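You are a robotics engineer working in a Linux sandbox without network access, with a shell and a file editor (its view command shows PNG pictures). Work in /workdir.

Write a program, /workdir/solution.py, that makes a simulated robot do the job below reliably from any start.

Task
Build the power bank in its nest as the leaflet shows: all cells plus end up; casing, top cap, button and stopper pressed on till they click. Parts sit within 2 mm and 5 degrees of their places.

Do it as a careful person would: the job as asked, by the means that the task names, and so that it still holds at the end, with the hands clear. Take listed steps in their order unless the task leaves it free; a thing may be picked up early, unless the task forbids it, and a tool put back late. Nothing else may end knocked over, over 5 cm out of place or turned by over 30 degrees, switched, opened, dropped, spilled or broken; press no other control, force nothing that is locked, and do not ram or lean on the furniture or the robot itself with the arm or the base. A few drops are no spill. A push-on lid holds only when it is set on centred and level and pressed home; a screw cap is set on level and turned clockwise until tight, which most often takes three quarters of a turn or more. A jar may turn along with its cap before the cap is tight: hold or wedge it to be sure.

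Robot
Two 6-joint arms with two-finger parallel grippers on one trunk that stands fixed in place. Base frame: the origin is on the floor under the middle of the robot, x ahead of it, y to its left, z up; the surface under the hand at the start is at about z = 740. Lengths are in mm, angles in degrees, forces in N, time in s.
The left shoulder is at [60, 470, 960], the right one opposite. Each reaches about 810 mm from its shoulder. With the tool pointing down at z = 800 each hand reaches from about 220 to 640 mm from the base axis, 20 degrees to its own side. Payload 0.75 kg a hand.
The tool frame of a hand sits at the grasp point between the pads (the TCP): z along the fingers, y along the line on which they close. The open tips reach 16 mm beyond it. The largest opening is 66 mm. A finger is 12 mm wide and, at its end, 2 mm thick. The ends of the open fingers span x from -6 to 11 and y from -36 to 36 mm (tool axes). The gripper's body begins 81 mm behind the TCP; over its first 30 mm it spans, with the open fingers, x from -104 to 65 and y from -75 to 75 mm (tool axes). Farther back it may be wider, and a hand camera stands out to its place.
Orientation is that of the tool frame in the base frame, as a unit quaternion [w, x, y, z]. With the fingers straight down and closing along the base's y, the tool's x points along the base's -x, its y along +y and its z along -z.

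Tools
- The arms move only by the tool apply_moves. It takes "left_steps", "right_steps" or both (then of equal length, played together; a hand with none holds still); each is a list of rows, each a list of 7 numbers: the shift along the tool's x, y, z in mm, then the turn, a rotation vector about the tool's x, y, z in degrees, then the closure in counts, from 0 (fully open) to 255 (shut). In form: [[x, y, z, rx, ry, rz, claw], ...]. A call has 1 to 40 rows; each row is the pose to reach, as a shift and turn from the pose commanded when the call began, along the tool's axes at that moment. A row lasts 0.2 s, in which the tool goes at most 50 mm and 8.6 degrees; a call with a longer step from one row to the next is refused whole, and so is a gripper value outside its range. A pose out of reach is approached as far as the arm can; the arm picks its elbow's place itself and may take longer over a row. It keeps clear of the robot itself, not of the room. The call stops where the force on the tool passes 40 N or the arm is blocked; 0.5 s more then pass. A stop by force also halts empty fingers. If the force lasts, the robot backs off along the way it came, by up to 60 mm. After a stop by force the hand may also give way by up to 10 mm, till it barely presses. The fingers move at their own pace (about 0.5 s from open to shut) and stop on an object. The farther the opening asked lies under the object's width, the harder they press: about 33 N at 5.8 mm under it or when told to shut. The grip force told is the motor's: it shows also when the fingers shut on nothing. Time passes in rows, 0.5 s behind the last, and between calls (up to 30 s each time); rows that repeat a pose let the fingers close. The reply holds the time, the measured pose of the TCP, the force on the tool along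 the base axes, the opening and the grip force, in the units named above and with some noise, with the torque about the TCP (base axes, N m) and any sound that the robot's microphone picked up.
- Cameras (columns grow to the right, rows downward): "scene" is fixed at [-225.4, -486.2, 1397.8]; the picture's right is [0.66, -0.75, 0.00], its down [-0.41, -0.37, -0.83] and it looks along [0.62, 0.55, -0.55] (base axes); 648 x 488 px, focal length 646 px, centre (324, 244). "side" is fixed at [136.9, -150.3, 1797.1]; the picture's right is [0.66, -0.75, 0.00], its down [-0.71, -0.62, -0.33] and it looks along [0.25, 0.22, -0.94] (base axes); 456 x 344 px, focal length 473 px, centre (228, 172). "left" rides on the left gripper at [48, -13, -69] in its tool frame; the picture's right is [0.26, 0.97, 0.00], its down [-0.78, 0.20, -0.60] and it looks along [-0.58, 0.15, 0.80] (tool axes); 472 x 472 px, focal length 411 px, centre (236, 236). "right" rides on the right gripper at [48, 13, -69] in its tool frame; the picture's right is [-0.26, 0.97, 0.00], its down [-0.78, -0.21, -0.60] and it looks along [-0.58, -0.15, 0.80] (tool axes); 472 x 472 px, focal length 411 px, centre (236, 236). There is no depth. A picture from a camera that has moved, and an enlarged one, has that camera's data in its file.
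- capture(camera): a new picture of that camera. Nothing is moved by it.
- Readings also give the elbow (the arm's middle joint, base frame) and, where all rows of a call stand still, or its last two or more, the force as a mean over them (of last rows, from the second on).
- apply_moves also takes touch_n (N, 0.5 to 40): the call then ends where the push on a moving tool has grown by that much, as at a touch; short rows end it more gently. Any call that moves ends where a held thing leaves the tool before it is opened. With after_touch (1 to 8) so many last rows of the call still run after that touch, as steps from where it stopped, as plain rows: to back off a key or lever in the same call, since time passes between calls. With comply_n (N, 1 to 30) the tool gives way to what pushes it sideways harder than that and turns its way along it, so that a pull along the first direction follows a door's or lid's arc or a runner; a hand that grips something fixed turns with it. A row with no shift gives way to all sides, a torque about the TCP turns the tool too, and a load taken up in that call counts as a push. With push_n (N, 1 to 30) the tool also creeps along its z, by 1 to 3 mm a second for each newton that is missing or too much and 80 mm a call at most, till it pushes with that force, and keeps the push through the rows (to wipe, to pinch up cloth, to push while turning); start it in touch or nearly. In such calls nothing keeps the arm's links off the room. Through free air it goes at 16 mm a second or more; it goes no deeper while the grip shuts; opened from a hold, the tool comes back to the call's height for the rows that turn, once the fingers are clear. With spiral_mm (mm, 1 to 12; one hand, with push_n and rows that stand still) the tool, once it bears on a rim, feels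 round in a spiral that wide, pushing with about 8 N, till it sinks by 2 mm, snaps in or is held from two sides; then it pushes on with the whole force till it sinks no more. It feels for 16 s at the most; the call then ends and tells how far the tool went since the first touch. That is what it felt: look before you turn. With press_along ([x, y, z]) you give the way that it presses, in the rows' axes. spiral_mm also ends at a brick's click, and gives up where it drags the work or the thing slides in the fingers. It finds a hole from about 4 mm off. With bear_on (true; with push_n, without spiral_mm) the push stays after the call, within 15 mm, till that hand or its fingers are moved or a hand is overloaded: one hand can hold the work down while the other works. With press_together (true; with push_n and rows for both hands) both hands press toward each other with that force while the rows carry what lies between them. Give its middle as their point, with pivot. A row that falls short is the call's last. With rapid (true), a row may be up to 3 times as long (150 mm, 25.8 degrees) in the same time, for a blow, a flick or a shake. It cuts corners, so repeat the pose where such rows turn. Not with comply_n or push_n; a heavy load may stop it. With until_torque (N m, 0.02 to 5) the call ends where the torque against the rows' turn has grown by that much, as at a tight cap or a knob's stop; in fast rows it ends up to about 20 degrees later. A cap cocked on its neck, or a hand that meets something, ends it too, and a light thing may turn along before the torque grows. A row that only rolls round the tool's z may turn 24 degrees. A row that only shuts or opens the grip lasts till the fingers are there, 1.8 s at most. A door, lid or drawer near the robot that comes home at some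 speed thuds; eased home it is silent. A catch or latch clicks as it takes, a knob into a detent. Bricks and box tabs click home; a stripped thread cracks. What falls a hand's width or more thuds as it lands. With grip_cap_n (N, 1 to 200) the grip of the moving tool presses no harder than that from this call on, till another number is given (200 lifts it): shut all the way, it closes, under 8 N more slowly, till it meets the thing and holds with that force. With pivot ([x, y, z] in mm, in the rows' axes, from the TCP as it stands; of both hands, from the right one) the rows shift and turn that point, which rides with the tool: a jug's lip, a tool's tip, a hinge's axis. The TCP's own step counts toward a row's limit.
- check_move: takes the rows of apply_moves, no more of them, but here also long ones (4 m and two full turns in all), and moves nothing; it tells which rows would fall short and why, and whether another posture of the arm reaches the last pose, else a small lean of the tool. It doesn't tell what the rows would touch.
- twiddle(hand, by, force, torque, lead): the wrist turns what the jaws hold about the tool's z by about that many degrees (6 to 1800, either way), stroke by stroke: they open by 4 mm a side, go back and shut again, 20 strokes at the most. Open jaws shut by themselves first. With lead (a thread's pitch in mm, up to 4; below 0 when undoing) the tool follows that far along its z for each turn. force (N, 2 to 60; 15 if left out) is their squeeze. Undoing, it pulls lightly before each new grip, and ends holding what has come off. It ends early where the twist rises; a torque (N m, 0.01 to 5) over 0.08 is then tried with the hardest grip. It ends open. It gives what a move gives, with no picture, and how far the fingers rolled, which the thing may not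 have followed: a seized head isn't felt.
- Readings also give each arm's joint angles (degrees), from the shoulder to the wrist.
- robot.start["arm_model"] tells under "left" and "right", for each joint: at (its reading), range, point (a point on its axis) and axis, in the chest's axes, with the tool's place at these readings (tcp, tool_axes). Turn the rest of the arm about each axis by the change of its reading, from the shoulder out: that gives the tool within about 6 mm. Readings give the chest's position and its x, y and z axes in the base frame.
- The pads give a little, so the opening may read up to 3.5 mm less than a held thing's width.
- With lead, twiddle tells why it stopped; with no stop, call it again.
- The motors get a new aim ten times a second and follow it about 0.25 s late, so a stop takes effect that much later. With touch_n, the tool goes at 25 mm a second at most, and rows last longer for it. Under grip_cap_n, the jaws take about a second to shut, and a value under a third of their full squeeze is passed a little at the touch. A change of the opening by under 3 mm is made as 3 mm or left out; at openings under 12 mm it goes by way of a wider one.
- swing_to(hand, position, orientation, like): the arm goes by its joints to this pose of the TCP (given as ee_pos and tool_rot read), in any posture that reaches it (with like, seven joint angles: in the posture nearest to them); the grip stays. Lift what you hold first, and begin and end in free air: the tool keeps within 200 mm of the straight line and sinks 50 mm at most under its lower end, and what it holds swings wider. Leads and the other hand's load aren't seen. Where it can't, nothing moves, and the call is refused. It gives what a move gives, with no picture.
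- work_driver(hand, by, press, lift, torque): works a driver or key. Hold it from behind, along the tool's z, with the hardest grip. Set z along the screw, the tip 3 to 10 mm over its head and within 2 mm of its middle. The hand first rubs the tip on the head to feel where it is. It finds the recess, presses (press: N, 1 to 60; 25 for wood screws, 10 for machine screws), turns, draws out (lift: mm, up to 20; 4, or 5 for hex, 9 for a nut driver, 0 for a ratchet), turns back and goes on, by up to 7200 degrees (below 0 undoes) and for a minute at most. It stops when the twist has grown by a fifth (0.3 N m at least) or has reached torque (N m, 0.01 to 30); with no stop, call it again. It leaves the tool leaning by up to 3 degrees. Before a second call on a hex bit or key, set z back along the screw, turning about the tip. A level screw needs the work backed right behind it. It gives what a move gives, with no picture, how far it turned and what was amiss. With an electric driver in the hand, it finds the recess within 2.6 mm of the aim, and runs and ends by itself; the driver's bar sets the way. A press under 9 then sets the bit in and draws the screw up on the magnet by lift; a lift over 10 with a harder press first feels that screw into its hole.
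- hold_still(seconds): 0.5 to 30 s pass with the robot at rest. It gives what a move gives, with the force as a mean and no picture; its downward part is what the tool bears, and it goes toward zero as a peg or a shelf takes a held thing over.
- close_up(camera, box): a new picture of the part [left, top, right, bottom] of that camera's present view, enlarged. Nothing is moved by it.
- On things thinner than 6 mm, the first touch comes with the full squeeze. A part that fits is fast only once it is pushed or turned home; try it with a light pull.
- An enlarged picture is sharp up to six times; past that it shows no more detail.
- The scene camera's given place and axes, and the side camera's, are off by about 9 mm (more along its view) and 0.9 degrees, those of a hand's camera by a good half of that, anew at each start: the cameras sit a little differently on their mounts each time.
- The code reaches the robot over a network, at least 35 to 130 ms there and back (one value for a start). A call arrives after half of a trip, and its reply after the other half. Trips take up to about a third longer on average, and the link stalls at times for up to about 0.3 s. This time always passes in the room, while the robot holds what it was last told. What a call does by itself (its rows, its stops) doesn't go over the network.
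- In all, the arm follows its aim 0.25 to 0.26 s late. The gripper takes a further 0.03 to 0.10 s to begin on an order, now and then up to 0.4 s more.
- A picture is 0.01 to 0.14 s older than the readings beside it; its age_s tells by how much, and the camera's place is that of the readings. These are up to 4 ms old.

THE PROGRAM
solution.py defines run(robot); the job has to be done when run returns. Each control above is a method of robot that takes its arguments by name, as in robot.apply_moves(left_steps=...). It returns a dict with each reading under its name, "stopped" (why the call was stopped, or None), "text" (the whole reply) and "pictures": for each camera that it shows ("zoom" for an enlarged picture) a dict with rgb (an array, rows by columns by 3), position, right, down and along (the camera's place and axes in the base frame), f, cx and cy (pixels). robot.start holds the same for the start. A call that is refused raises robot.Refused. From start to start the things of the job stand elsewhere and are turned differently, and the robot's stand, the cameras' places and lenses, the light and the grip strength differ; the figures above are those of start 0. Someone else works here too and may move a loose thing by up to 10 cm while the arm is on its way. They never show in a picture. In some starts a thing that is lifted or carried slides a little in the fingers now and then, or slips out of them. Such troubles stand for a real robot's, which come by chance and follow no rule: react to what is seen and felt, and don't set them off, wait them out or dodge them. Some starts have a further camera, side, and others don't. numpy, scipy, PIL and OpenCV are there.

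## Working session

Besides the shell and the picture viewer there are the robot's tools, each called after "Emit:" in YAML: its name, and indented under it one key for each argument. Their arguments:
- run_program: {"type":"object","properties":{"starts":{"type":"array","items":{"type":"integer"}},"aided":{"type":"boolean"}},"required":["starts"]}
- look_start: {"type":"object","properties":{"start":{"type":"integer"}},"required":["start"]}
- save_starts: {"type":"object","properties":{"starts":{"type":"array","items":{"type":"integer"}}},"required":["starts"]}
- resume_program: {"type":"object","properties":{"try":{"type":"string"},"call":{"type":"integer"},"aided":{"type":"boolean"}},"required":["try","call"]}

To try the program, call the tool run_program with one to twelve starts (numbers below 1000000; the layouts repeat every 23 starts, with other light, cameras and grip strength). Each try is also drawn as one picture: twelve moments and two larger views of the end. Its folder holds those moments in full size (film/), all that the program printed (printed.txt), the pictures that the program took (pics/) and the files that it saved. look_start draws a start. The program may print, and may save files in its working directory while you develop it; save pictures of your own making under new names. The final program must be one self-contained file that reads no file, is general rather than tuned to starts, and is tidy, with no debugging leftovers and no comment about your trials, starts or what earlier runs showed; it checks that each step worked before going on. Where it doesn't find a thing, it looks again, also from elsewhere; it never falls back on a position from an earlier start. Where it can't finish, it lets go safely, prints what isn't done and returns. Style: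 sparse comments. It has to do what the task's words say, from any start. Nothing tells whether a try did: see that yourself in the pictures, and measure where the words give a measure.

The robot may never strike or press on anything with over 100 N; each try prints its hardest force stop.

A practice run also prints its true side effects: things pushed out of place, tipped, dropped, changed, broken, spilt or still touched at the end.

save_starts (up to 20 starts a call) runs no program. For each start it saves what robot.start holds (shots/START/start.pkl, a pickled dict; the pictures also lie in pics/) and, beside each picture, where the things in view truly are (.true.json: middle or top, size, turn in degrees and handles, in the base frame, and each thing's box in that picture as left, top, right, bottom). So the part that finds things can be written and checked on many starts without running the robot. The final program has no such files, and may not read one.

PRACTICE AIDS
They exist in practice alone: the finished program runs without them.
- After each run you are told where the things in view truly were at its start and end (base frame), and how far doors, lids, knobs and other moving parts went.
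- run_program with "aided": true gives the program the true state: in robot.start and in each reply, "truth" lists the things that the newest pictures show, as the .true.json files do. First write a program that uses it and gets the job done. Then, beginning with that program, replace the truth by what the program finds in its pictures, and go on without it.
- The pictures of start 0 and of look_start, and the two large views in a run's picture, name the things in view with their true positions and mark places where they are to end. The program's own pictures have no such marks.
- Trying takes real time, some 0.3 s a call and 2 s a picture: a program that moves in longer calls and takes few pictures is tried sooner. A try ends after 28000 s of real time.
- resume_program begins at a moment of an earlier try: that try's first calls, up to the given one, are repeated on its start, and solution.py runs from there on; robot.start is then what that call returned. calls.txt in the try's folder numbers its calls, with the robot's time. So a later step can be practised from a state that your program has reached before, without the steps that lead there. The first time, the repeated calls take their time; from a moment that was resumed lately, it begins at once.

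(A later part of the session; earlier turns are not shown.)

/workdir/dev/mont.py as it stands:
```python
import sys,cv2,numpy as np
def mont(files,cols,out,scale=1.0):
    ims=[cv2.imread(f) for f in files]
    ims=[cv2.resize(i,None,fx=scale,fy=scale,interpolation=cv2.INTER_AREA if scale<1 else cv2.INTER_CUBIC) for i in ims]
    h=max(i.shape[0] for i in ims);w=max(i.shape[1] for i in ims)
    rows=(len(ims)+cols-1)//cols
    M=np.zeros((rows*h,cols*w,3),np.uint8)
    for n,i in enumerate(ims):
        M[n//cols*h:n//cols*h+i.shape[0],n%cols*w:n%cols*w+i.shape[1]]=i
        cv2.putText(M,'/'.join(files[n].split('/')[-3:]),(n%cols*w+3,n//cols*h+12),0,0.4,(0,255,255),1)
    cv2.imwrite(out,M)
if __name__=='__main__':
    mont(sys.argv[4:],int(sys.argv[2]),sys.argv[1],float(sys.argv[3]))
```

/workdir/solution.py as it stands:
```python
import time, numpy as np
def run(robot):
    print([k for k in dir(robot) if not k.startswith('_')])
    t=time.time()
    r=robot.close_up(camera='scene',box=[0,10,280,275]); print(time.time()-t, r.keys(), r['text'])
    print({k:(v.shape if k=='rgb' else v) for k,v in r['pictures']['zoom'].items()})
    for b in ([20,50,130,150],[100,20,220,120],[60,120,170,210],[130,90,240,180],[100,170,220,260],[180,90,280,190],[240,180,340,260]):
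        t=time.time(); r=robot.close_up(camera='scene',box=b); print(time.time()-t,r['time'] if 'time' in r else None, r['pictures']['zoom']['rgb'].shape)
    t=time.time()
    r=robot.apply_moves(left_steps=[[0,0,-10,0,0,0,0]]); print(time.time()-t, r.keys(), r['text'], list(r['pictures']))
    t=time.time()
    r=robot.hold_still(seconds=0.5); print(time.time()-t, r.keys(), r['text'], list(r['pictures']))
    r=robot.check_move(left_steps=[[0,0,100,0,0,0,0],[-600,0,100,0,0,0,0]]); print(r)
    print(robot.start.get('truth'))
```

View /workdir/tmp/m1.png

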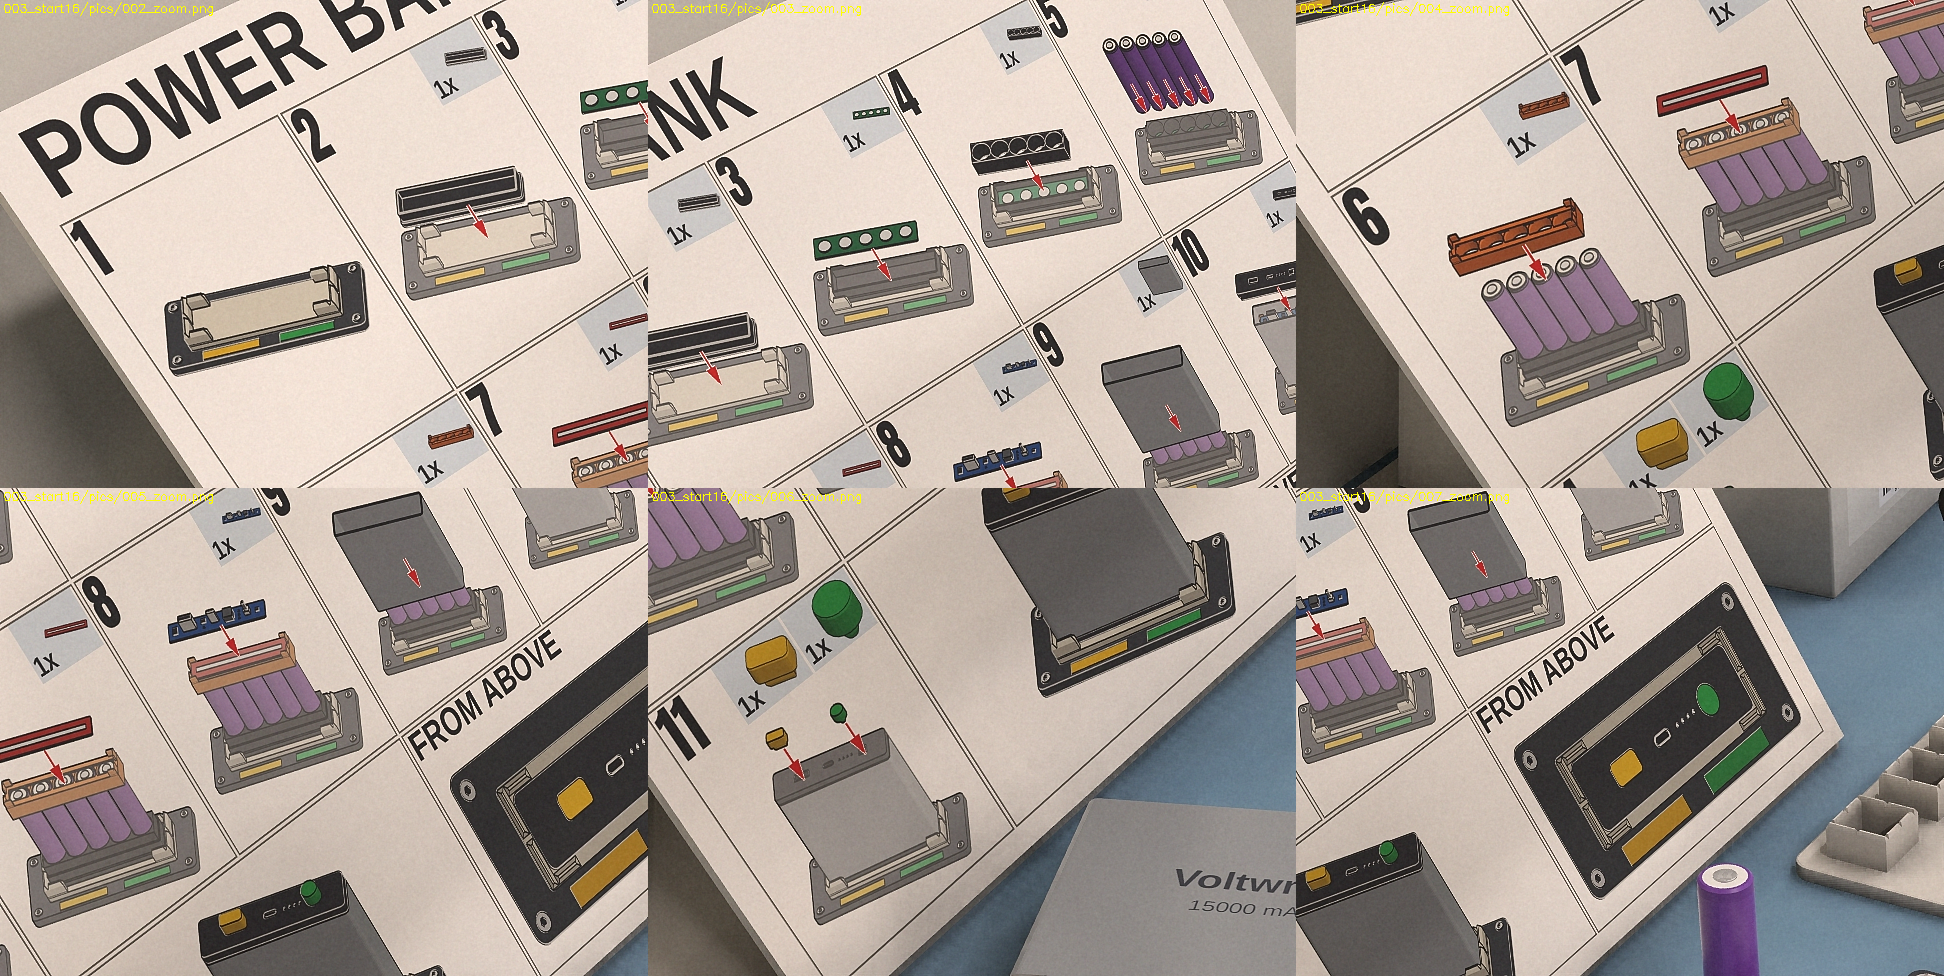

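View /workdir/runs/003_start16/pics/008_zoom.png

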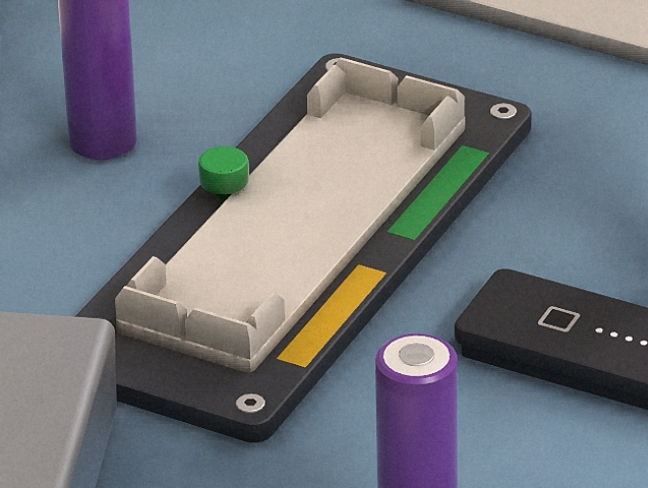

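View /workdir/runs/003_start16/film.png

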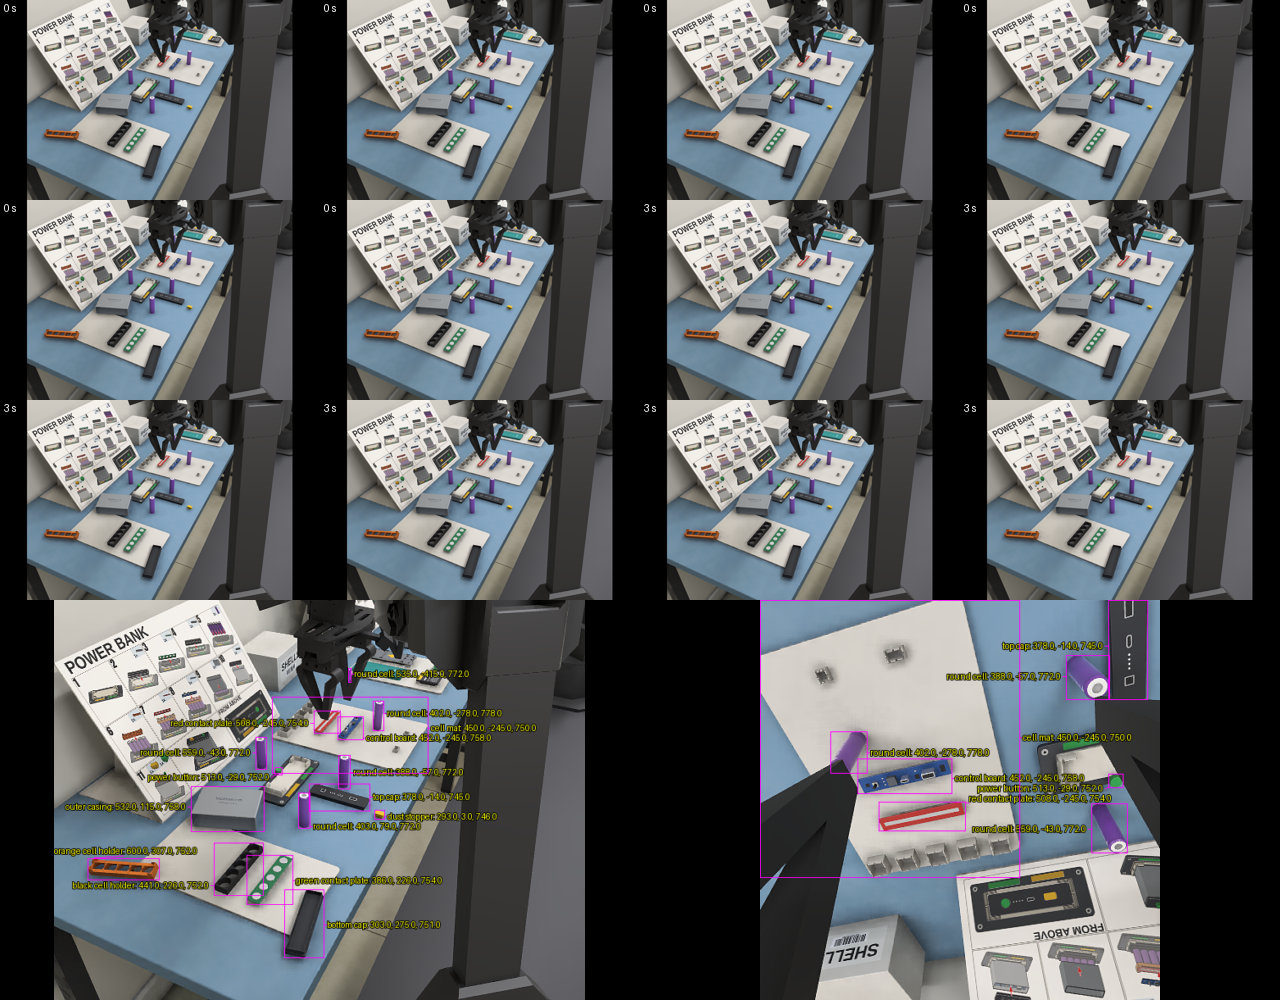

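```bash
cd /workdir; python3 -c "
import pickle,numpy as np
for s in range(23):
    d=pickle.load(open(f'shots/{s}/start.pkl','rb'))
    m=d['arm_model']; P=d['pictures']
    print(s,d['chest position'],np.round(np.degrees(d['chest axes'][0][1]),1),m['left']['point'][1],m['right']['point'][1],d['left_ee_pos'],d['right_ee_pos'],{c:(p['rgb'].shape[:2],round(p['f'])) for c,p in P.items()}, P['scene']['position'].round(), P['side']['position'].round() if 'side' in P else '')
"
python3 -c "
import pickle,numpy as np
from scipy.spatial.transform import Rotation as R
np.set_printoptions(precision=3,suppress=True,linewidth=200)
for s in range(0,23):
    d=pickle.load(open(f'/workdir/shots/{s}/start.pkl','rb'))
    o=[]
    for h in ('left','right'):
        q=d[h+'_tool_rot'];T=R.from_quat(q[1:]+q[:1]).as_matrix();p=d['pictures'][h]
        o+=[(T.T@(p['position']-d[h+'_ee_pos'])).round(0),(T.T@p['along']).round(2),(T.T@p['right']).round(2)]
    print(s,*o)
"
```

```text
0 [0.1, 0.0, 960.0] 0.0 [60.0, 470.0, 0.0] [60.0, -470.0, 0.0] [332.9, 121.1, 1002.4] [356.1, -220.5, 1064.5] {'scene': ((488, 648), 646), 'right': ((472, 472), 411), 'left': ((472, 472), 411), 'side': ((344, 456), 473)} [-225. -486. 1398.] [ 137. -150. 1797.]
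1 [-0.2, -0.0, 959.9] 0.0 [60.0, 470.0, 0.0] [60.0, -470.0, 0.0] [324.1, 143.6, 1023.5] [264.8, -118.4, 1080.2] {'scene': ((488, 648), 617), 'right': ((472, 472), 411), 'left': ((472, 472), 411), 'side': ((344, 456), 473)} [ 436. -392. 1646.] [  69.  -71. 2108.]
2 [-0.0, -0.1, 959.9] 0.0 [60.0, 470.0, 0.0] [60.0, -470.0, 0.0] [324.5, 142.9, 1031.2] [323.1, -144.6, 1030.8] {'scene': ((488, 648), 494), 'right': ((472, 472), 411), 'left': ((472, 472), 411), 'side': ((344, 456), 371)} [ 408.  633. 1531.] [ 174. -119. 1739.]
3 [-0.2, 0.0, 959.8] 0.0 [60.0, 470.0, 0.0] [60.0, -470.0, 0.0] [343.2, 85.9, 989.3] [323.1, -145.5, 1055.1] {'scene': ((488, 648), 532), 'right': ((472, 472), 411), 'left': ((472, 472), 411), 'side': ((344, 456), 347)} [ 183.  718. 1382.] [ 629.  -82. 1708.]
4 [0.1, -0.2, 959.8] 0.0 [60.0, 470.0, 0.0] [60.0, -470.0, 0.0] [344.3, 83.0, 1024.5] [397.6, -279.9, 1010.4] {'scene': ((488, 648), 658), 'right': ((472, 472), 411), 'left': ((472, 472), 411), 'side': ((344, 456), 295)} [  -4. -435. 1576.] [ 511.  161. 1822.]
5 [0.0, 0.1, 960.0] 0.0 [60.0, 470.0, 0.0] [60.0, -470.0, 0.0] [337.0, 106.6, 979.8] [262.0, -124.3, 1084.3] {'scene': ((488, 648), 564), 'right': ((472, 472), 411), 'left': ((472, 472), 411), 'side': ((344, 456), 377)} [ 386. -430. 1565.] [ 216.  119. 1724.]
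6 [-0.1, 0.1, 960.1] 0.0 [60.0, 470.0, 0.0] [60.0, -470.0, 0.0] [364.7, 204.3, 1000.5] [391.5, -145.5, 953.4] {'scene': ((488, 648), 522), 'right': ((472, 472), 411), 'left': ((472, 472), 411), 'side': ((344, 456), 473)} [ 563. -471. 1579.] [ 135.  151. 2100.]
7 [0.0, -0.0, 960.0] 0.0 [60.0, 470.0, 0.0] [60.0, -470.0, 0.0] [321.6, 148.7, 1059.1] [326.0, -136.7, 998.2] {'scene': ((488, 648), 641), 'right': ((472, 472), 411), 'left': ((472, 472), 411), 'side': ((344, 456), 458)} [ 274.  772. 1465.] [ 112.    5. 1799.]
8 [-0.0, -0.0, 960.0] 0.0 [60.0, 470.0, 0.0] [60.0, -470.0, 0.0] [349.9, 57.1, 985.8] [383.1, -319.1, 981.7] {'scene': ((488, 648), 276), 'right': ((472, 472), 411), 'left': ((472, 472), 411), 'side': ((344, 456), 340)} [-127.   -8. 1486.] [ 416.   50. 1759.]
9 [0.1, -0.1, 960.0] 0.0 [60.0, 470.0, 0.0] [60.0, -470.0, 0.0] [344.4, 82.1, 996.1] [364.6, -204.4, 1044.3] {'scene': ((488, 648), 474), 'right': ((472, 472), 411), 'left': ((472, 472), 411), 'side': ((344, 456), 352)} [ 655. -616. 1558.] [ 191. -299. 1773.]
10 [0.0, 0.2, 960.1] 0.0 [60.0, 470.0, 0.0] [60.0, -470.0, 0.0] [376.5, 182.3, 1010.1] [329.2, -131.8, 1037.1] {'scene': ((488, 648), 495), 'right': ((472, 472), 411), 'left': ((472, 472), 411), 'side': ((344, 456), 311)} [ 232.  836. 1408.] [ 632.  -32. 1715.]
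11 [0.2, 0.0, 959.9] 0.0 [60.0, 470.0, 0.0] [60.0, -470.0, 0.0] [320.0, 151.9, 1043.7] [264.0, -120.1, 1079.1] {'scene': ((488, 648), 547), 'right': ((472, 472), 411), 'left': ((472, 472), 411), 'side': ((344, 456), 456)} [  29.  680. 1328.] [ 398.   43. 1752.]
12 [0.0, 0.1, 960.0] 0.0 [60.0, 470.0, 0.0] [60.0, -470.0, 0.0] [326.2, 137.6, 1036.0] [333.8, -117.8, 1015.4] {'scene': ((488, 648), 609), 'right': ((472, 472), 411), 'left': ((472, 472), 411), 'side': ((344, 456), 295)} [ 262. -634. 1410.] [ 676.  316. 1741.]
13 [-0.1, 0.1, 960.0] 0.0 [60.0, 470.0, 0.0] [60.0, -470.0, 0.0] [347.9, 65.6, 992.0] [399.1, -252.6, 1020.4] {'scene': ((488, 648), 541), 'right': ((472, 472), 411), 'left': ((472, 472), 411), 'side': ((344, 456), 473)} [ 384.  602. 1549.] [  43.   98. 2146.]
14 [-0.1, 0.1, 960.1] 0.0 [60.0, 470.0, 0.0] [60.0, -470.0, 0.0] [351.5, 46.2, 1025.6] [369.9, -323.5, 1084.0] {'scene': ((488, 648), 488), 'right': ((472, 472), 411), 'left': ((472, 472), 411), 'side': ((344, 456), 361)} [ 704.  455. 1610.] [ 193. -118. 1801.]
15 [0.0, 0.1, 959.9] 0.0 [60.0, 470.0, 0.0] [60.0, -470.0, 0.0] [326.8, 136.6, 1043.0] [325.6, -139.8, 1016.3] {'scene': ((488, 648), 595), 'right': ((472, 472), 411), 'left': ((472, 472), 411), 'side': ((344, 456), 380)} [ 217.  834. 1467.] [ 580.  179. 1781.]
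16 [0.1, -0.3, 960.1] 0.0 [60.0, 470.0, 0.0] [60.0, -470.0, 0.0] [329.8, 129.7, 1017.7] [325.3, -139.9, 1003.7] {'scene': ((488, 648), 648), 'right': ((472, 472), 411), 'left': ((472, 472), 411), 'side': ((344, 456), 473)} [  82.  705. 1352.] [ -11. -260. 2107.]
17 [-0.0, -0.2, 960.1] 0.0 [60.0, 470.0, 0.0] [60.0, -470.0, 0.0] [382.7, 265.9, 1080.3] [280.0, -75.4, 1082.3] {'scene': ((488, 648), 670), 'right': ((472, 472), 411), 'left': ((472, 472), 411), 'side': ((344, 456), 345)} [  36. -686. 1804.] [ 449.  242. 1792.]
18 [0.0, 0.1, 960.0] 0.0 [60.0, 470.0, 0.0] [60.0, -470.0, 0.0] [349.8, 53.7, 983.5] [454.9, -395.2, 1051.2] {'scene': ((488, 648), 447), 'right': ((472, 472), 411), 'left': ((472, 472), 411), 'side': ((344, 456), 473)} [ 599.  447. 1652.] [ -75. -147. 2091.]
19 [-0.0, 0.1, 959.9] 0.0 [60.0, 470.0, 0.0] [60.0, -470.0, 0.0] [336.8, 110.4, 1013.5] [398.3, -200.0, 995.7] {'scene': ((488, 648), 523), 'right': ((472, 472), 411), 'left': ((472, 472), 411), 'side': ((344, 456), 390)} [ 176.  740. 1516.] [ 210.  195. 1778.]
20 [-0.2, -0.1, 959.9] 0.0 [60.0, 470.0, 0.0] [60.0, -470.0, 0.0] [347.1, 69.6, 1001.0] [365.0, -204.8, 1024.1] {'scene': ((488, 648), 597), 'right': ((472, 472), 411), 'left': ((472, 472), 411), 'side': ((344, 456), 404)} [ 750. -777. 1904.] [ 253. -285. 1792.]
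21 [0.2, 0.1, 959.8] 0.0 [60.0, 470.0, 0.0] [60.0, -470.0, 0.0] [332.4, 122.2, 1038.6] [319.7, -153.0, 1044.1] {'scene': ((488, 648), 549), 'right': ((472, 472), 411), 'left': ((472, 472), 411), 'side': ((344, 456), 468)} [ 151.  870. 1352.] [ 642.  112. 1759.]
22 [0.0, -0.1, 959.9] 0.0 [60.0, 470.0, 0.0] [60.0, -470.0, 0.0] [285.7, 51.7, 1064.0] [370.8, -193.2, 1017.1] {'scene': ((488, 648), 489), 'right': ((472, 472), 411), 'left': ((472, 472), 411), 'side': ((344, 456), 434)} [ 143.  537. 1520.] [ 704.  144. 1711.]
0 [ 47. -13. -70.] [-0.58  0.15  0.8 ] [ 0.26  0.97 -0.  ] [ 48.  13. -69.] [-0.58 -0.15  0.8 ] [-0.25  0.97  0.  ]
1 [ 49. -13. -70.] [-0.58  0.15  0.8 ] [ 0.26  0.97 -0.  ] [ 48.  12. -69.] [-0.58 -0.15  0.8 ] [-0.26  0.97  0.  ]
2 [ 48. -12. -70.] [-0.58  0.15  0.8 ] [ 0.26  0.97 -0.  ] [ 47.  13. -69.] [-0.58 -0.15  0.8 ] [-0.26  0.97 -0.  ]
3 [ 47. -13. -70.] [-0.57  0.15  0.8 ] [ 0.26  0.97 -0.  ] [ 48.  13. -69.] [-0.58 -0.15  0.8 ] [-0.26  0.97  0.  ]
4 [ 48. -12. -70.] [-0.58  0.16  0.8 ] [ 0.26  0.97 -0.  ] [ 48.  12. -69.] [-0.58 -0.15  0.8 ] [-0.25  0.97 -0.  ]
5 [ 47. -12. -70.] [-0.58  0.15  0.8 ] [ 0.26  0.97 -0.  ] [ 48.  13. -69.] [-0.58 -0.15  0.8 ] [-0.26  0.97 -0.  ]
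6 [ 47. -12. -70.] [-0.58  0.15  0.8 ] [ 0.26  0.97 -0.  ] [ 48.  13. -69.] [-0.58 -0.15  0.8 ] [-0.26  0.97 -0.  ]
7 [ 47. -13. -70.] [-0.58  0.15  0.8 ] [ 0.26  0.97 -0.  ] [ 48.  13. -69.] [-0.58 -0.15  0.8 ] [-0.25  0.97  0.  ]
8 [ 47. -12. -70.] [-0.58  0.15  0.8 ] [ 0.26  0.97 -0.  ] [ 48.  13. -69.] [-0.58 -0.15  0.8 ] [-0.26  0.97 -0.  ]
9 [ 48. -12. -70.] [-0.58  0.15  0.8 ] [ 0.26  0.97 -0.  ] [ 47.  12. -69.] [-0.58 -0.15  0.8 ] [-0.26  0.97 -0.  ]
10 [ 48. -12. -70.] [-0.58  0.15  0.8 ] [0.26 0.97 0.  ] [ 48.  13. -69.] [-0.58 -0.16  0.8 ] [-0.26  0.97  0.  ]
11 [ 47. -12. -70.] [-0.58  0.15  0.8 ] [ 0.26  0.97 -0.  ] [ 48.  13. -69.] [-0.58 -0.15  0.8 ] [-0.26  0.97  0.  ]
12 [ 49. -12. -70.] [-0.58  0.15  0.8 ] [0.26 0.97 0.  ] [ 48.  12. -69.] [-0.57 -0.15  0.8 ] [-0.25  0.97  0.  ]
13 [ 48. -13. -70.] [-0.58  0.15  0.8 ] [0.26 0.97 0.  ] [ 47.  12. -69.] [-0.58 -0.15  0.8 ] [-0.26  0.97 -0.  ]
14 [ 48. -13. -70.] [-0.58  0.15  0.8 ] [ 0.26  0.97 -0.  ] [ 48.  13. -69.] [-0.58 -0.15  0.8 ] [-0.26  0.97 -0.  ]
15 [ 47. -12. -70.] [-0.58  0.15  0.8 ] [ 0.26  0.97 -0.  ] [ 48.  13. -69.] [-0.58 -0.15  0.8 ] [-0.26  0.97 -0.  ]
16 [ 48. -12. -70.] [-0.57  0.15  0.8 ] [ 0.26  0.97 -0.  ] [ 48.  12. -69.] [-0.58 -0.15  0.8 ] [-0.26  0.97 -0.  ]
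17 [ 48. -12. -70.] [-0.58  0.15  0.8 ] [0.26 0.97 0.  ] [ 48.  12. -69.] [-0.58 -0.15  0.8 ] [-0.26  0.97  0.  ]
18 [ 47. -12. -70.] [-0.58  0.15  0.8 ] [ 0.26  0.97 -0.  ] [ 48.  12. -69.] [-0.58 -0.15  0.8 ] [-0.26  0.97 -0.  ]
19 [ 47. -12. -70.] [-0.57  0.15  0.8 ] [0.26 0.97 0.  ] [ 48.  13. -69.] [-0.58 -0.15  0.8 ] [-0.26  0.97  0.  ]
20 [ 48. -13. -70.] [-0.57  0.15  0.8 ] [0.26 0.97 0.  ] [ 47.  12. -69.] [-0.58 -0.15  0.8 ] [-0.25  0.97 -0.  ]
21 [ 48. -13. -70.] [-0.58  0.15  0.8 ] [ 0.25  0.97 -0.  ] [ 48.  13. -69.] [-0.58 -0.15  0.8 ] [-0.26  0.97  0.  ]
22 [ 48. -13. -70.] [-0.58  0.15  0.8 ] [ 0.25  0.97 -0.  ] [ 48.  13. -69.] [-0.58 -0.15  0.8 ] [-0.26  0.97  0.  ]
```

```bash
cd /workdir; cat > dev/base0.py <<'E'
import time, pickle, numpy as np
from scipy.spatial.transform import Rotation as Rot
np.set_printoptions(precision=2,suppress=True,linewidth=200)
def rot(v): return Rot.from_rotvec(np.asarray(v,float),degrees=True).as_matrix()
def rv(R): return Rot.from_matrix(R).as_rotvec(degrees=True)
DOWN=np.diag([-1.,1,-1])
class A:
    def __init__(s,robot,h):
        s.robot,s.h,s.r,s.claw=robot,h,robot.start,0
    @property
    def p(s): return np.array(s.r[s.h+'_ee_pos'],float)
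    @property
    def R(s):
        q=list(s.r[s.h+'_tool_rot']); return Rot.from_quat(q[1:]+q[:1]).as_matrix()
    @property
    def f(s): return np.array(s.r[s.h+'_contact_force'],float)
    def rel(s,d,w=(0,0,0),step=30,hold=0,**kw):
        d=s.R.T@np.asarray(d,float); w=s.R.T@np.asarray(w,float)
        n=int(max(1,np.ceil(np.linalg.norm(d)/step),np.ceil(np.linalg.norm(w)/8)))
        rows=[[*(d*k/n),*(w*k/n),s.claw] for k in range(1,n+1)]
        rows+= [rows[-1]]*hold
        s.r=s.robot.apply_moves(**{s.h+'_steps':[[float(x) for x in r] for r in rows]},**kw)
        if s.r['stopped']: print('STOP',s.r['stopped'])
        return s.r
    def go(s,p,R,n=1,**kw):
        for i in range(n): s.rel(np.asarray(p)-s.p,rv(R@s.R.T),**kw)
    def grip(s,c,**kw):
        s.claw=c; return s.rel([0,0,0],hold=2,**kw)
    def look(s,target,dist,yaw,pitch,n=1):
        R=rot([0,0,yaw])@rot([0,pitch,0])@DOWN
        c=np.array([48,-13 if s.h=='left' else 13,-69.]); a=-c/np.linalg.norm(c)
        s.go(np.array(target)-R@a*(dist-85),R,n)
LOG=[]
def shot(robot,a,tag,box=None,cam=None):
    cam=cam or a.h
    r=robot.capture(camera=cam) if box is None else robot.close_up(camera=cam,box=box)
    p=r['pictures'][cam if box is None else 'zoom']
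    LOG.append(dict(tag=tag,cam=cam,pic=p,r={k:v for k,v in a.r.items() if k not in('pictures',)},truth=r.get('truth')))
    return p
def dump(n): pickle.dump(LOG,open('/workdir/tmp/'+n+'.pkl','wb'))
E
cat dev/base0.py > solution.py; cat >> solution.py <<'E'
def run(robot):
    L=A(robot,'left'); Rr=A(robot,'right')
    t=time.time(); L.go([400,300,900],DOWN); print('t',time.time()-t,L.r['time'],L.p,rv(L.R@DOWN.T))
    for i in range(3):
        L.go([400,300,900],DOWN); print(L.p,rv(L.R@DOWN.T),L.f)
    for ax in range(3):
        for st in [1]*6+[-1]*8+[3,3,-3,-3]:
            d=np.zeros(3); d[ax]=st; p0=L.p; R0=L.R; L.rel(d); print(ax,st,L.p-p0,rv(L.R@R0.T),L.f)
    print('t',time.time()-t,L.r['time'])
    L.go([450,250,830],DOWN)
    for c in (0,60,120,150,180,210,255):
        L.grip(c); print(c,L.r['left_grip_width'],L.r['left_gripper_force']); shot(robot,L,'f%d'%c)
    L.grip(0)
    dump('e1')
E
```

```text
(no output)
```

Emit:
run_program:
  starts: [7]
  aided: true

```text
start 7: the program ran to its end; ended at 60 s after 74 calls; force stops 0; side effects: none; picture: runs/004_start7/film.png
truly, at the start (base frame, mm): bottom cap middle [307.0, 217.0, 745.0], turned 97.0 degrees; green contact plate middle [339.0, 365.0, 754.0], turned -90.0 degrees; black cell holder middle [323.0, 76.0, 746.0], turned 23.0 degrees; round cell middle [460.0, 252.0, 772.0], turned 151.0 degrees; round cell middle [570.0, -63.0, 770.0], turned 175.0 degrees; round cell middle [522.0, -95.0, 778.0], turned -90.0 degrees; round cell middle [311.0, -136.0, 778.0], turned 111.0 degrees; round cell middle [605.0, -125.0, 772.0], turned 23.0 degrees; orange cell holder middle [377.0, 244.0, 751.0], turned -78.0 degrees; red contact plate middle [458.0, -95.0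, 754.0], turned -90.0 degrees; control board middle [402.0, -95.0, 758.0], turned -90.0 degrees; outer casing middle [526.0, 163.0, 754.0], turned -90.0 degrees; top cap middle [517.0, -277.0, 745.0], turned 34.0 degrees; power button middle [336.0, 19.0, 746.0], turned 112.0 degrees; dust stopper middle [514.0, 35.0, 746.0], turned -82.0 degrees; cell mat middle [400.0, -95.0, 750.0], turned -90.0 degrees
truly, at the end (base frame, mm): bottom cap middle [307.0, 217.0, 745.0], turned 97.0 degrees; green contact plate middle [339.0, 365.0, 754.0], turned -90.0 degrees; black cell holder middle [323.0, 76.0, 746.0], turned 23.0 degrees; round cell middle [460.0, 252.0, 772.0], turned 151.0 degrees; round cell middle [570.0, -63.0, 770.0], turned 175.0 degrees; round cell middle [522.0, -95.0, 778.0], turned -90.0 degrees; round cell middle [311.0, -136.0, 778.0], turned 111.0 degrees; round cell middle [605.0, -125.0, 772.0], turned 23.0 degrees; orange cell holder middle [377.0, 244.0, 751.0], turned -78.0 degrees; red contact plate middle [458.0, -95.0, 754.0], turned -90.0 degrees; control board middle [402.0, -95.0, 758.0], turned -90.0 degrees; outer casing middle [526.0, 163.0, 754.0], turned -90.0 degrees; top cap middle [517.0, -277.0, 745.0], turned 34.0 degrees; power button middle [336.0, 19.0, 746.0], turned 112.0 degrees; dust stopper middle [514.0, 35.0, 746.0], turned -82.0 degrees; narrow parts mat middle [400.0, 365.0, 746.0], turned -90.0 degrees
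-0.1] [0. 0. 0.] [ 0.4  0.5 -0.4]
0 -1 [-0.8  0.5 -0.6] [ 0.11  0.11 -0.  ] [ 3.3 -0.4  1.1]
0 -1 [-2.4  0.3 -1.4] [0.11 0.34 0.  ] [ 4.1 -1.6  0.6]
0 -1 [-1.3  0.4 -1.2] [0.11 0.23 0.  ] [ 4.4 -1.5  0.4]
0 -1 [-0.4 -0.5 -0.1] [0. 0. 0.] [ 5.1 -1.2 -0.5]
0 3 [-0.5  0.3 -0.4] [0. 0. 0.] [-0.7  0.  -1.8]
0 3 [ 2.  -0.7  1.3] [-0.11 -0.23 -0.  ] [-4.6  2.2 -0.8]
0 -3 [ 0.3 -0.2  0.3] [ 0.   -0.11 -0.  ] [ 2.1 -1.2  0.5]
0 -3 [-2.4  0.7 -1.6] [0.11 0.34 0.  ] [ 4.3 -1.7 -0.3]
1 1 [-0.5  0.3 -0.3] [ 0.11  0.11 -0.  ] [ 3.5 -2.1  0.4]
1 1 [-1.2  0.6 -1.3] [-0.    0.11  0.  ] [ 4.5 -3.2 -0.5]
1 1 [ 0.1  1.2 -0.5] [ 0.11  0.   -0.  ] [ 4.5 -2.9 -0.3]
1 1 [-0.1  0.1  0. ] [0. 0. 0.] [ 4.9 -2.4  0.3]
1 1 [-0.2  0.8 -0.7] [0. 0. 0.] [ 4.5 -2.6 -0.4]
1 1 [0.5 1.4 0.1] [ 0.   -0.    0.11] [ 4.4 -2.3 -0.6]
1 -1 [0.  0.1 0. ] [0. 0. 0.] [ 4.  -2.6 -0.3]
1 -1 [-0.1  0.   0. ] [0. 0. 0.] [ 2.5 -0.9 -0.8]
1 -1 [-0.1  0.   0. ] [0. 0. 0.] [ 3.2 -0.4 -1. ]
1 -1 [-0.1 -0.3  0.1] [-0.    0.   -0.11] [ 1.2 -0.8 -0.8]
1 -1 [-0.7 -1.3  0.1] [0. 0. 0.] [ 1.5 -0.2 -1.5]
1 -1 [-0.2 -0.8  0.1] [0. 0. 0.] [-0.6  0.6 -2. ]
1 -1 [-0.3 -1.   0.1] [0. 0. 0.] [-1.7  1.3 -1. ]
1 -1 [ 0.  -0.7  0.2] [-0.11 -0.11  0.  ] [-1.5  0.9 -2.3]
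1 3 [0.1 0.  0.1] [0. 0. 0.] [ 1.4 -0.1 -0.2]
1 3 [ 0.9  2.2 -0.1] [0. 0. 0.] [ 4.3 -2.9  0.3]
1 -3 [-0.2 -0.2 -0.1] [0. 0. 0.] [ 0.7  0.4 -0.3]
1 -3 [-0.9 -2.6  0.4] [0. 0. 0.] [-1.6  1.7 -1.2]
2 1 [ 0.1 -0.2  0.2] [0. 0. 0.] [-0.7  0.8 -2.4]
2 1 [ 0.1 -0.1  0.2] [0. 0. 0.] [-1.5  1.2 -2.1]
2 1 [-0.6  0.3  0.5] [ 0.11  0.11 -0.  ] [-1.1  1.2 -2.5]
2 1 [ 0.2 -0.1  0.8] [0. 0. 0.] [-1.3  1.3 -2.5]
2 1 [-0.4  0.2  0.3] [0.11 0.23 0.  ] [-1.1  1.1 -3.2]
2 1 [-0.1 -0.1  0.2] [ 0.   -0.11 -0.  ] [ 0.5  1.2 -2.5]
2 -1 [ 0.1 -0.1  0.3] [0. 0. 0.] [-0.2 -0.1 -0.9]
2 -1 [ 0.1 -0.1  0.1] [0. 0. 0.] [ 0.4  0.1 -1.9]
2 -1 [ 0.2 -0.3  0.1] [-0.11 -0.    0.  ] [ 0.3 -0.7 -1.7]
2 -1 [ 0.3 -0.1  0.1] [ 0.   -0.11 -0.  ] [ 2.3 -1.  -0.3]
2 -1 [ 0.8 -0.4  0.1] [-0.11 -0.11  0.  ] [ 0.6 -0.1  0.4]
2 -1 [ 1.  -0.1  0. ] [-0.11 -0.23 -0.  ] [ 2.8 -0.7  1.1]
2 -1 [ 0.4 -0.2 -0.1] [-0.11 -0.23 -0.  ] [ 2.  -1.4  0.7]
2 -1 [ 0.   0.  -0.1] [0. 0. 0.] [ 2.7 -0.8  0.3]
2 3 [ 0.   0.  -0.1] [0. 0. 0.] [ 0.5 -0.3 -0.4]
2 3 [-2.   0.7  0.3] [0.23 0.46 0.  ] [ 0.4  0.2 -2.8]
2 -3 [0.  0.  0.1] [0. 0. 0.] [ 0.2 -0.3 -0.4]
2 -3 [ 1.6 -0.8 -0.4] [-0.23 -0.46 -0.  ] [ 1.1 -0.7  1.6]
t 38.19161605834961 47.1
0 66.0 0.0
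60 49.9 0.1
120 35.0 0.1
150 27.1 0.0
180 18.9 0.0
210 12.1 0.0
255 0.0 25.4
```

```bash
cd /workdir; head -22 runs/004_start7/printed.txt; python3 dev/mont.py tmp/m1.png 4 1 runs/004_start7/pics/00[1-7]_left.png
```

```text
t 1.9040827751159668 2.3 [403.8 296.8 905.5] [-0.57 -0.46 -0.11]
[399.9 300.4 899.7] [-0.23 -0.11 -0.11] [ 2.2 -0.3  2.4]
[399.2 300.9 899.1] [0.   0.11 0.23] [-1.1  0.2  0.2]
[399.1 301.1 899. ] [0.11 0.11 0.23] [-0.1  1.   1.9]
0 1 [-0.5  0.2 -0.5] [-0.    0.11  0.  ] [-2.8  2.1  0.4]
0 1 [0.1 0.  0. ] [0. 0. 0.] [-4.   3.1  0.7]
0 1 [ 0.2 -0.1 -1.2] [ 0.11  0.11 -0.  ] [-4.2  1.9 -0.4]
0 1 [ 0.   0.  -0.7] [-0.    0.11  0.  ] [-4.   2.8 -0.7]
0 1 [ 0.9 -0.6  0. ] [0. 0. 0.] [-4.7  3.3  0.3]
0 1 [ 1.1 -0.6  1.1] [ 0.   -0.11 -0.  ] [-4.8  3.  -0.7]
0 -1 [ 0.2 -0.1  0. ] [0. 0. 0.] [-2.3  0.6  0.3]
0 -1 [0. 0. 0.] [0. 0. 0.] [-1.9  1.5 -0.7]
0 -1 [0.1 0.  0. ] [0. 0. 0.] [-0.2  0.8  1.1]
0 -1 [-0.1  0.  -0.1] [0. 0. 0.] [ 0.4  0.5 -0.4]
0 -1 [-0.8  0.5 -0.6] [ 0.11  0.11 -0.  ] [ 3.3 -0.4  1.1]
0 -1 [-2.4  0.3 -1.4] [0.11 0.34 0.  ] [ 4.1 -1.6  0.6]
0 -1 [-1.3  0.4 -1.2] [0.11 0.23 0.  ] [ 4.4 -1.5  0.4]
0 -1 [-0.4 -0.5 -0.1] [0. 0. 0.] [ 5.1 -1.2 -0.5]
0 3 [-0.5  0.3 -0.4] [0. 0. 0.] [-0.7  0.  -1.8]
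0 3 [ 2.  -0.7  1.3] [-0.11 -0.23 -0.  ] [-4.6  2.2 -0.8]
0 -3 [ 0.3 -0.2  0.3] [ 0.   -0.11 -0.  ] [ 2.1 -1.2  0.5]
0 -3 [-2.4  0.7 -1.6] [0.11 0.34 0.  ] [ 4.3 -1.7 -0.3][ WARN:0@0.010] global loadsave.cpp:275 findDecoder imread_('runs/004_start7/pics/00[1-7]_left.png'): can't open/read file: check file path/integrity
Traceback (most recent call last):
  File "/workdir/dev/mont.py", line 13, in <module>
    mont(sys.argv[4:],int(sys.argv[2]),sys.argv[1],float(sys.argv[3]))
    ~~~~^^^^^^^^^^^^^^^^^^^^^^^^^^^^^^^^^^^^^^^^^^^^^^^^^^^^^^^^^^^^^^
  File "/workdir/dev/mont.py", line 4, in mont
    ims=[cv2.resize(i,None,fx=scale,fy=scale,interpolation=cv2.INTER_AREA if scale<1 else cv2.INTER_CUBIC) for i in ims]
         ~~~~~~~~~~^^^^^^^^^^^^^^^^^^^^^^^^^^^^^^^^^^^^^^^^^^^^^^^^^^^^^^^^^^^^^^^^^^^^^^^^^^^^^^^^^^^^^^^
cv2.error: OpenCV(4.12.0) /io/opencv/modules/imgproc/src/resize.cpp:4208: error: (-215:Assertion failed) !ssize.empty() in function 'resize'
```

View /workdir/tmp/m1.png

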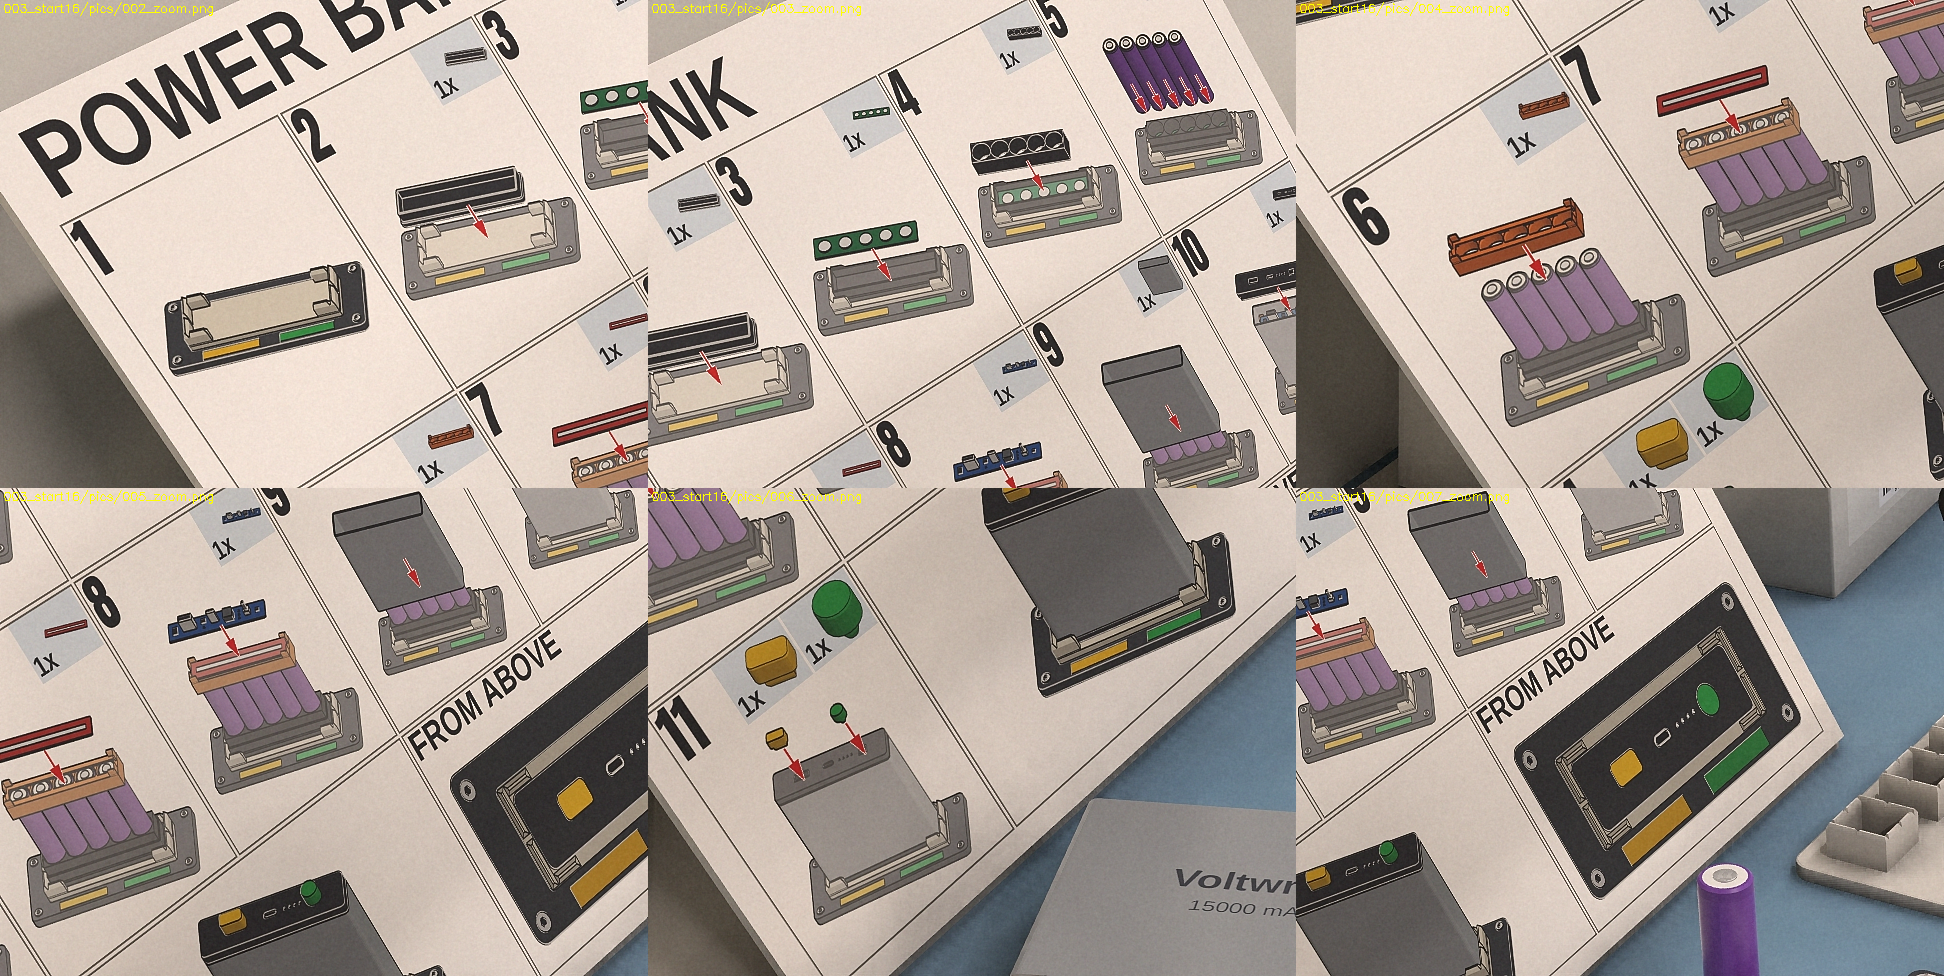

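```bash
cd /workdir; ls runs/004_start7/pics/*.png; python3 dev/mont.py tmp/m1.png 4 1 $(ls runs/004_start7/pics/*left.png | tail -7)
```

```text
runs/004_start7/pics/000_left.png
runs/004_start7/pics/000_right.png
runs/004_start7/pics/000_scene.png
runs/004_start7/pics/000_side.png
runs/004_start7/pics/070_left.png
runs/004_start7/pics/072_left.png
runs/004_start7/pics/074_left.png
runs/004_start7/pics/076_left.png
runs/004_start7/pics/079_left.png
runs/004_start7/pics/081_left.png
runs/004_start7/pics/083_left.png
```

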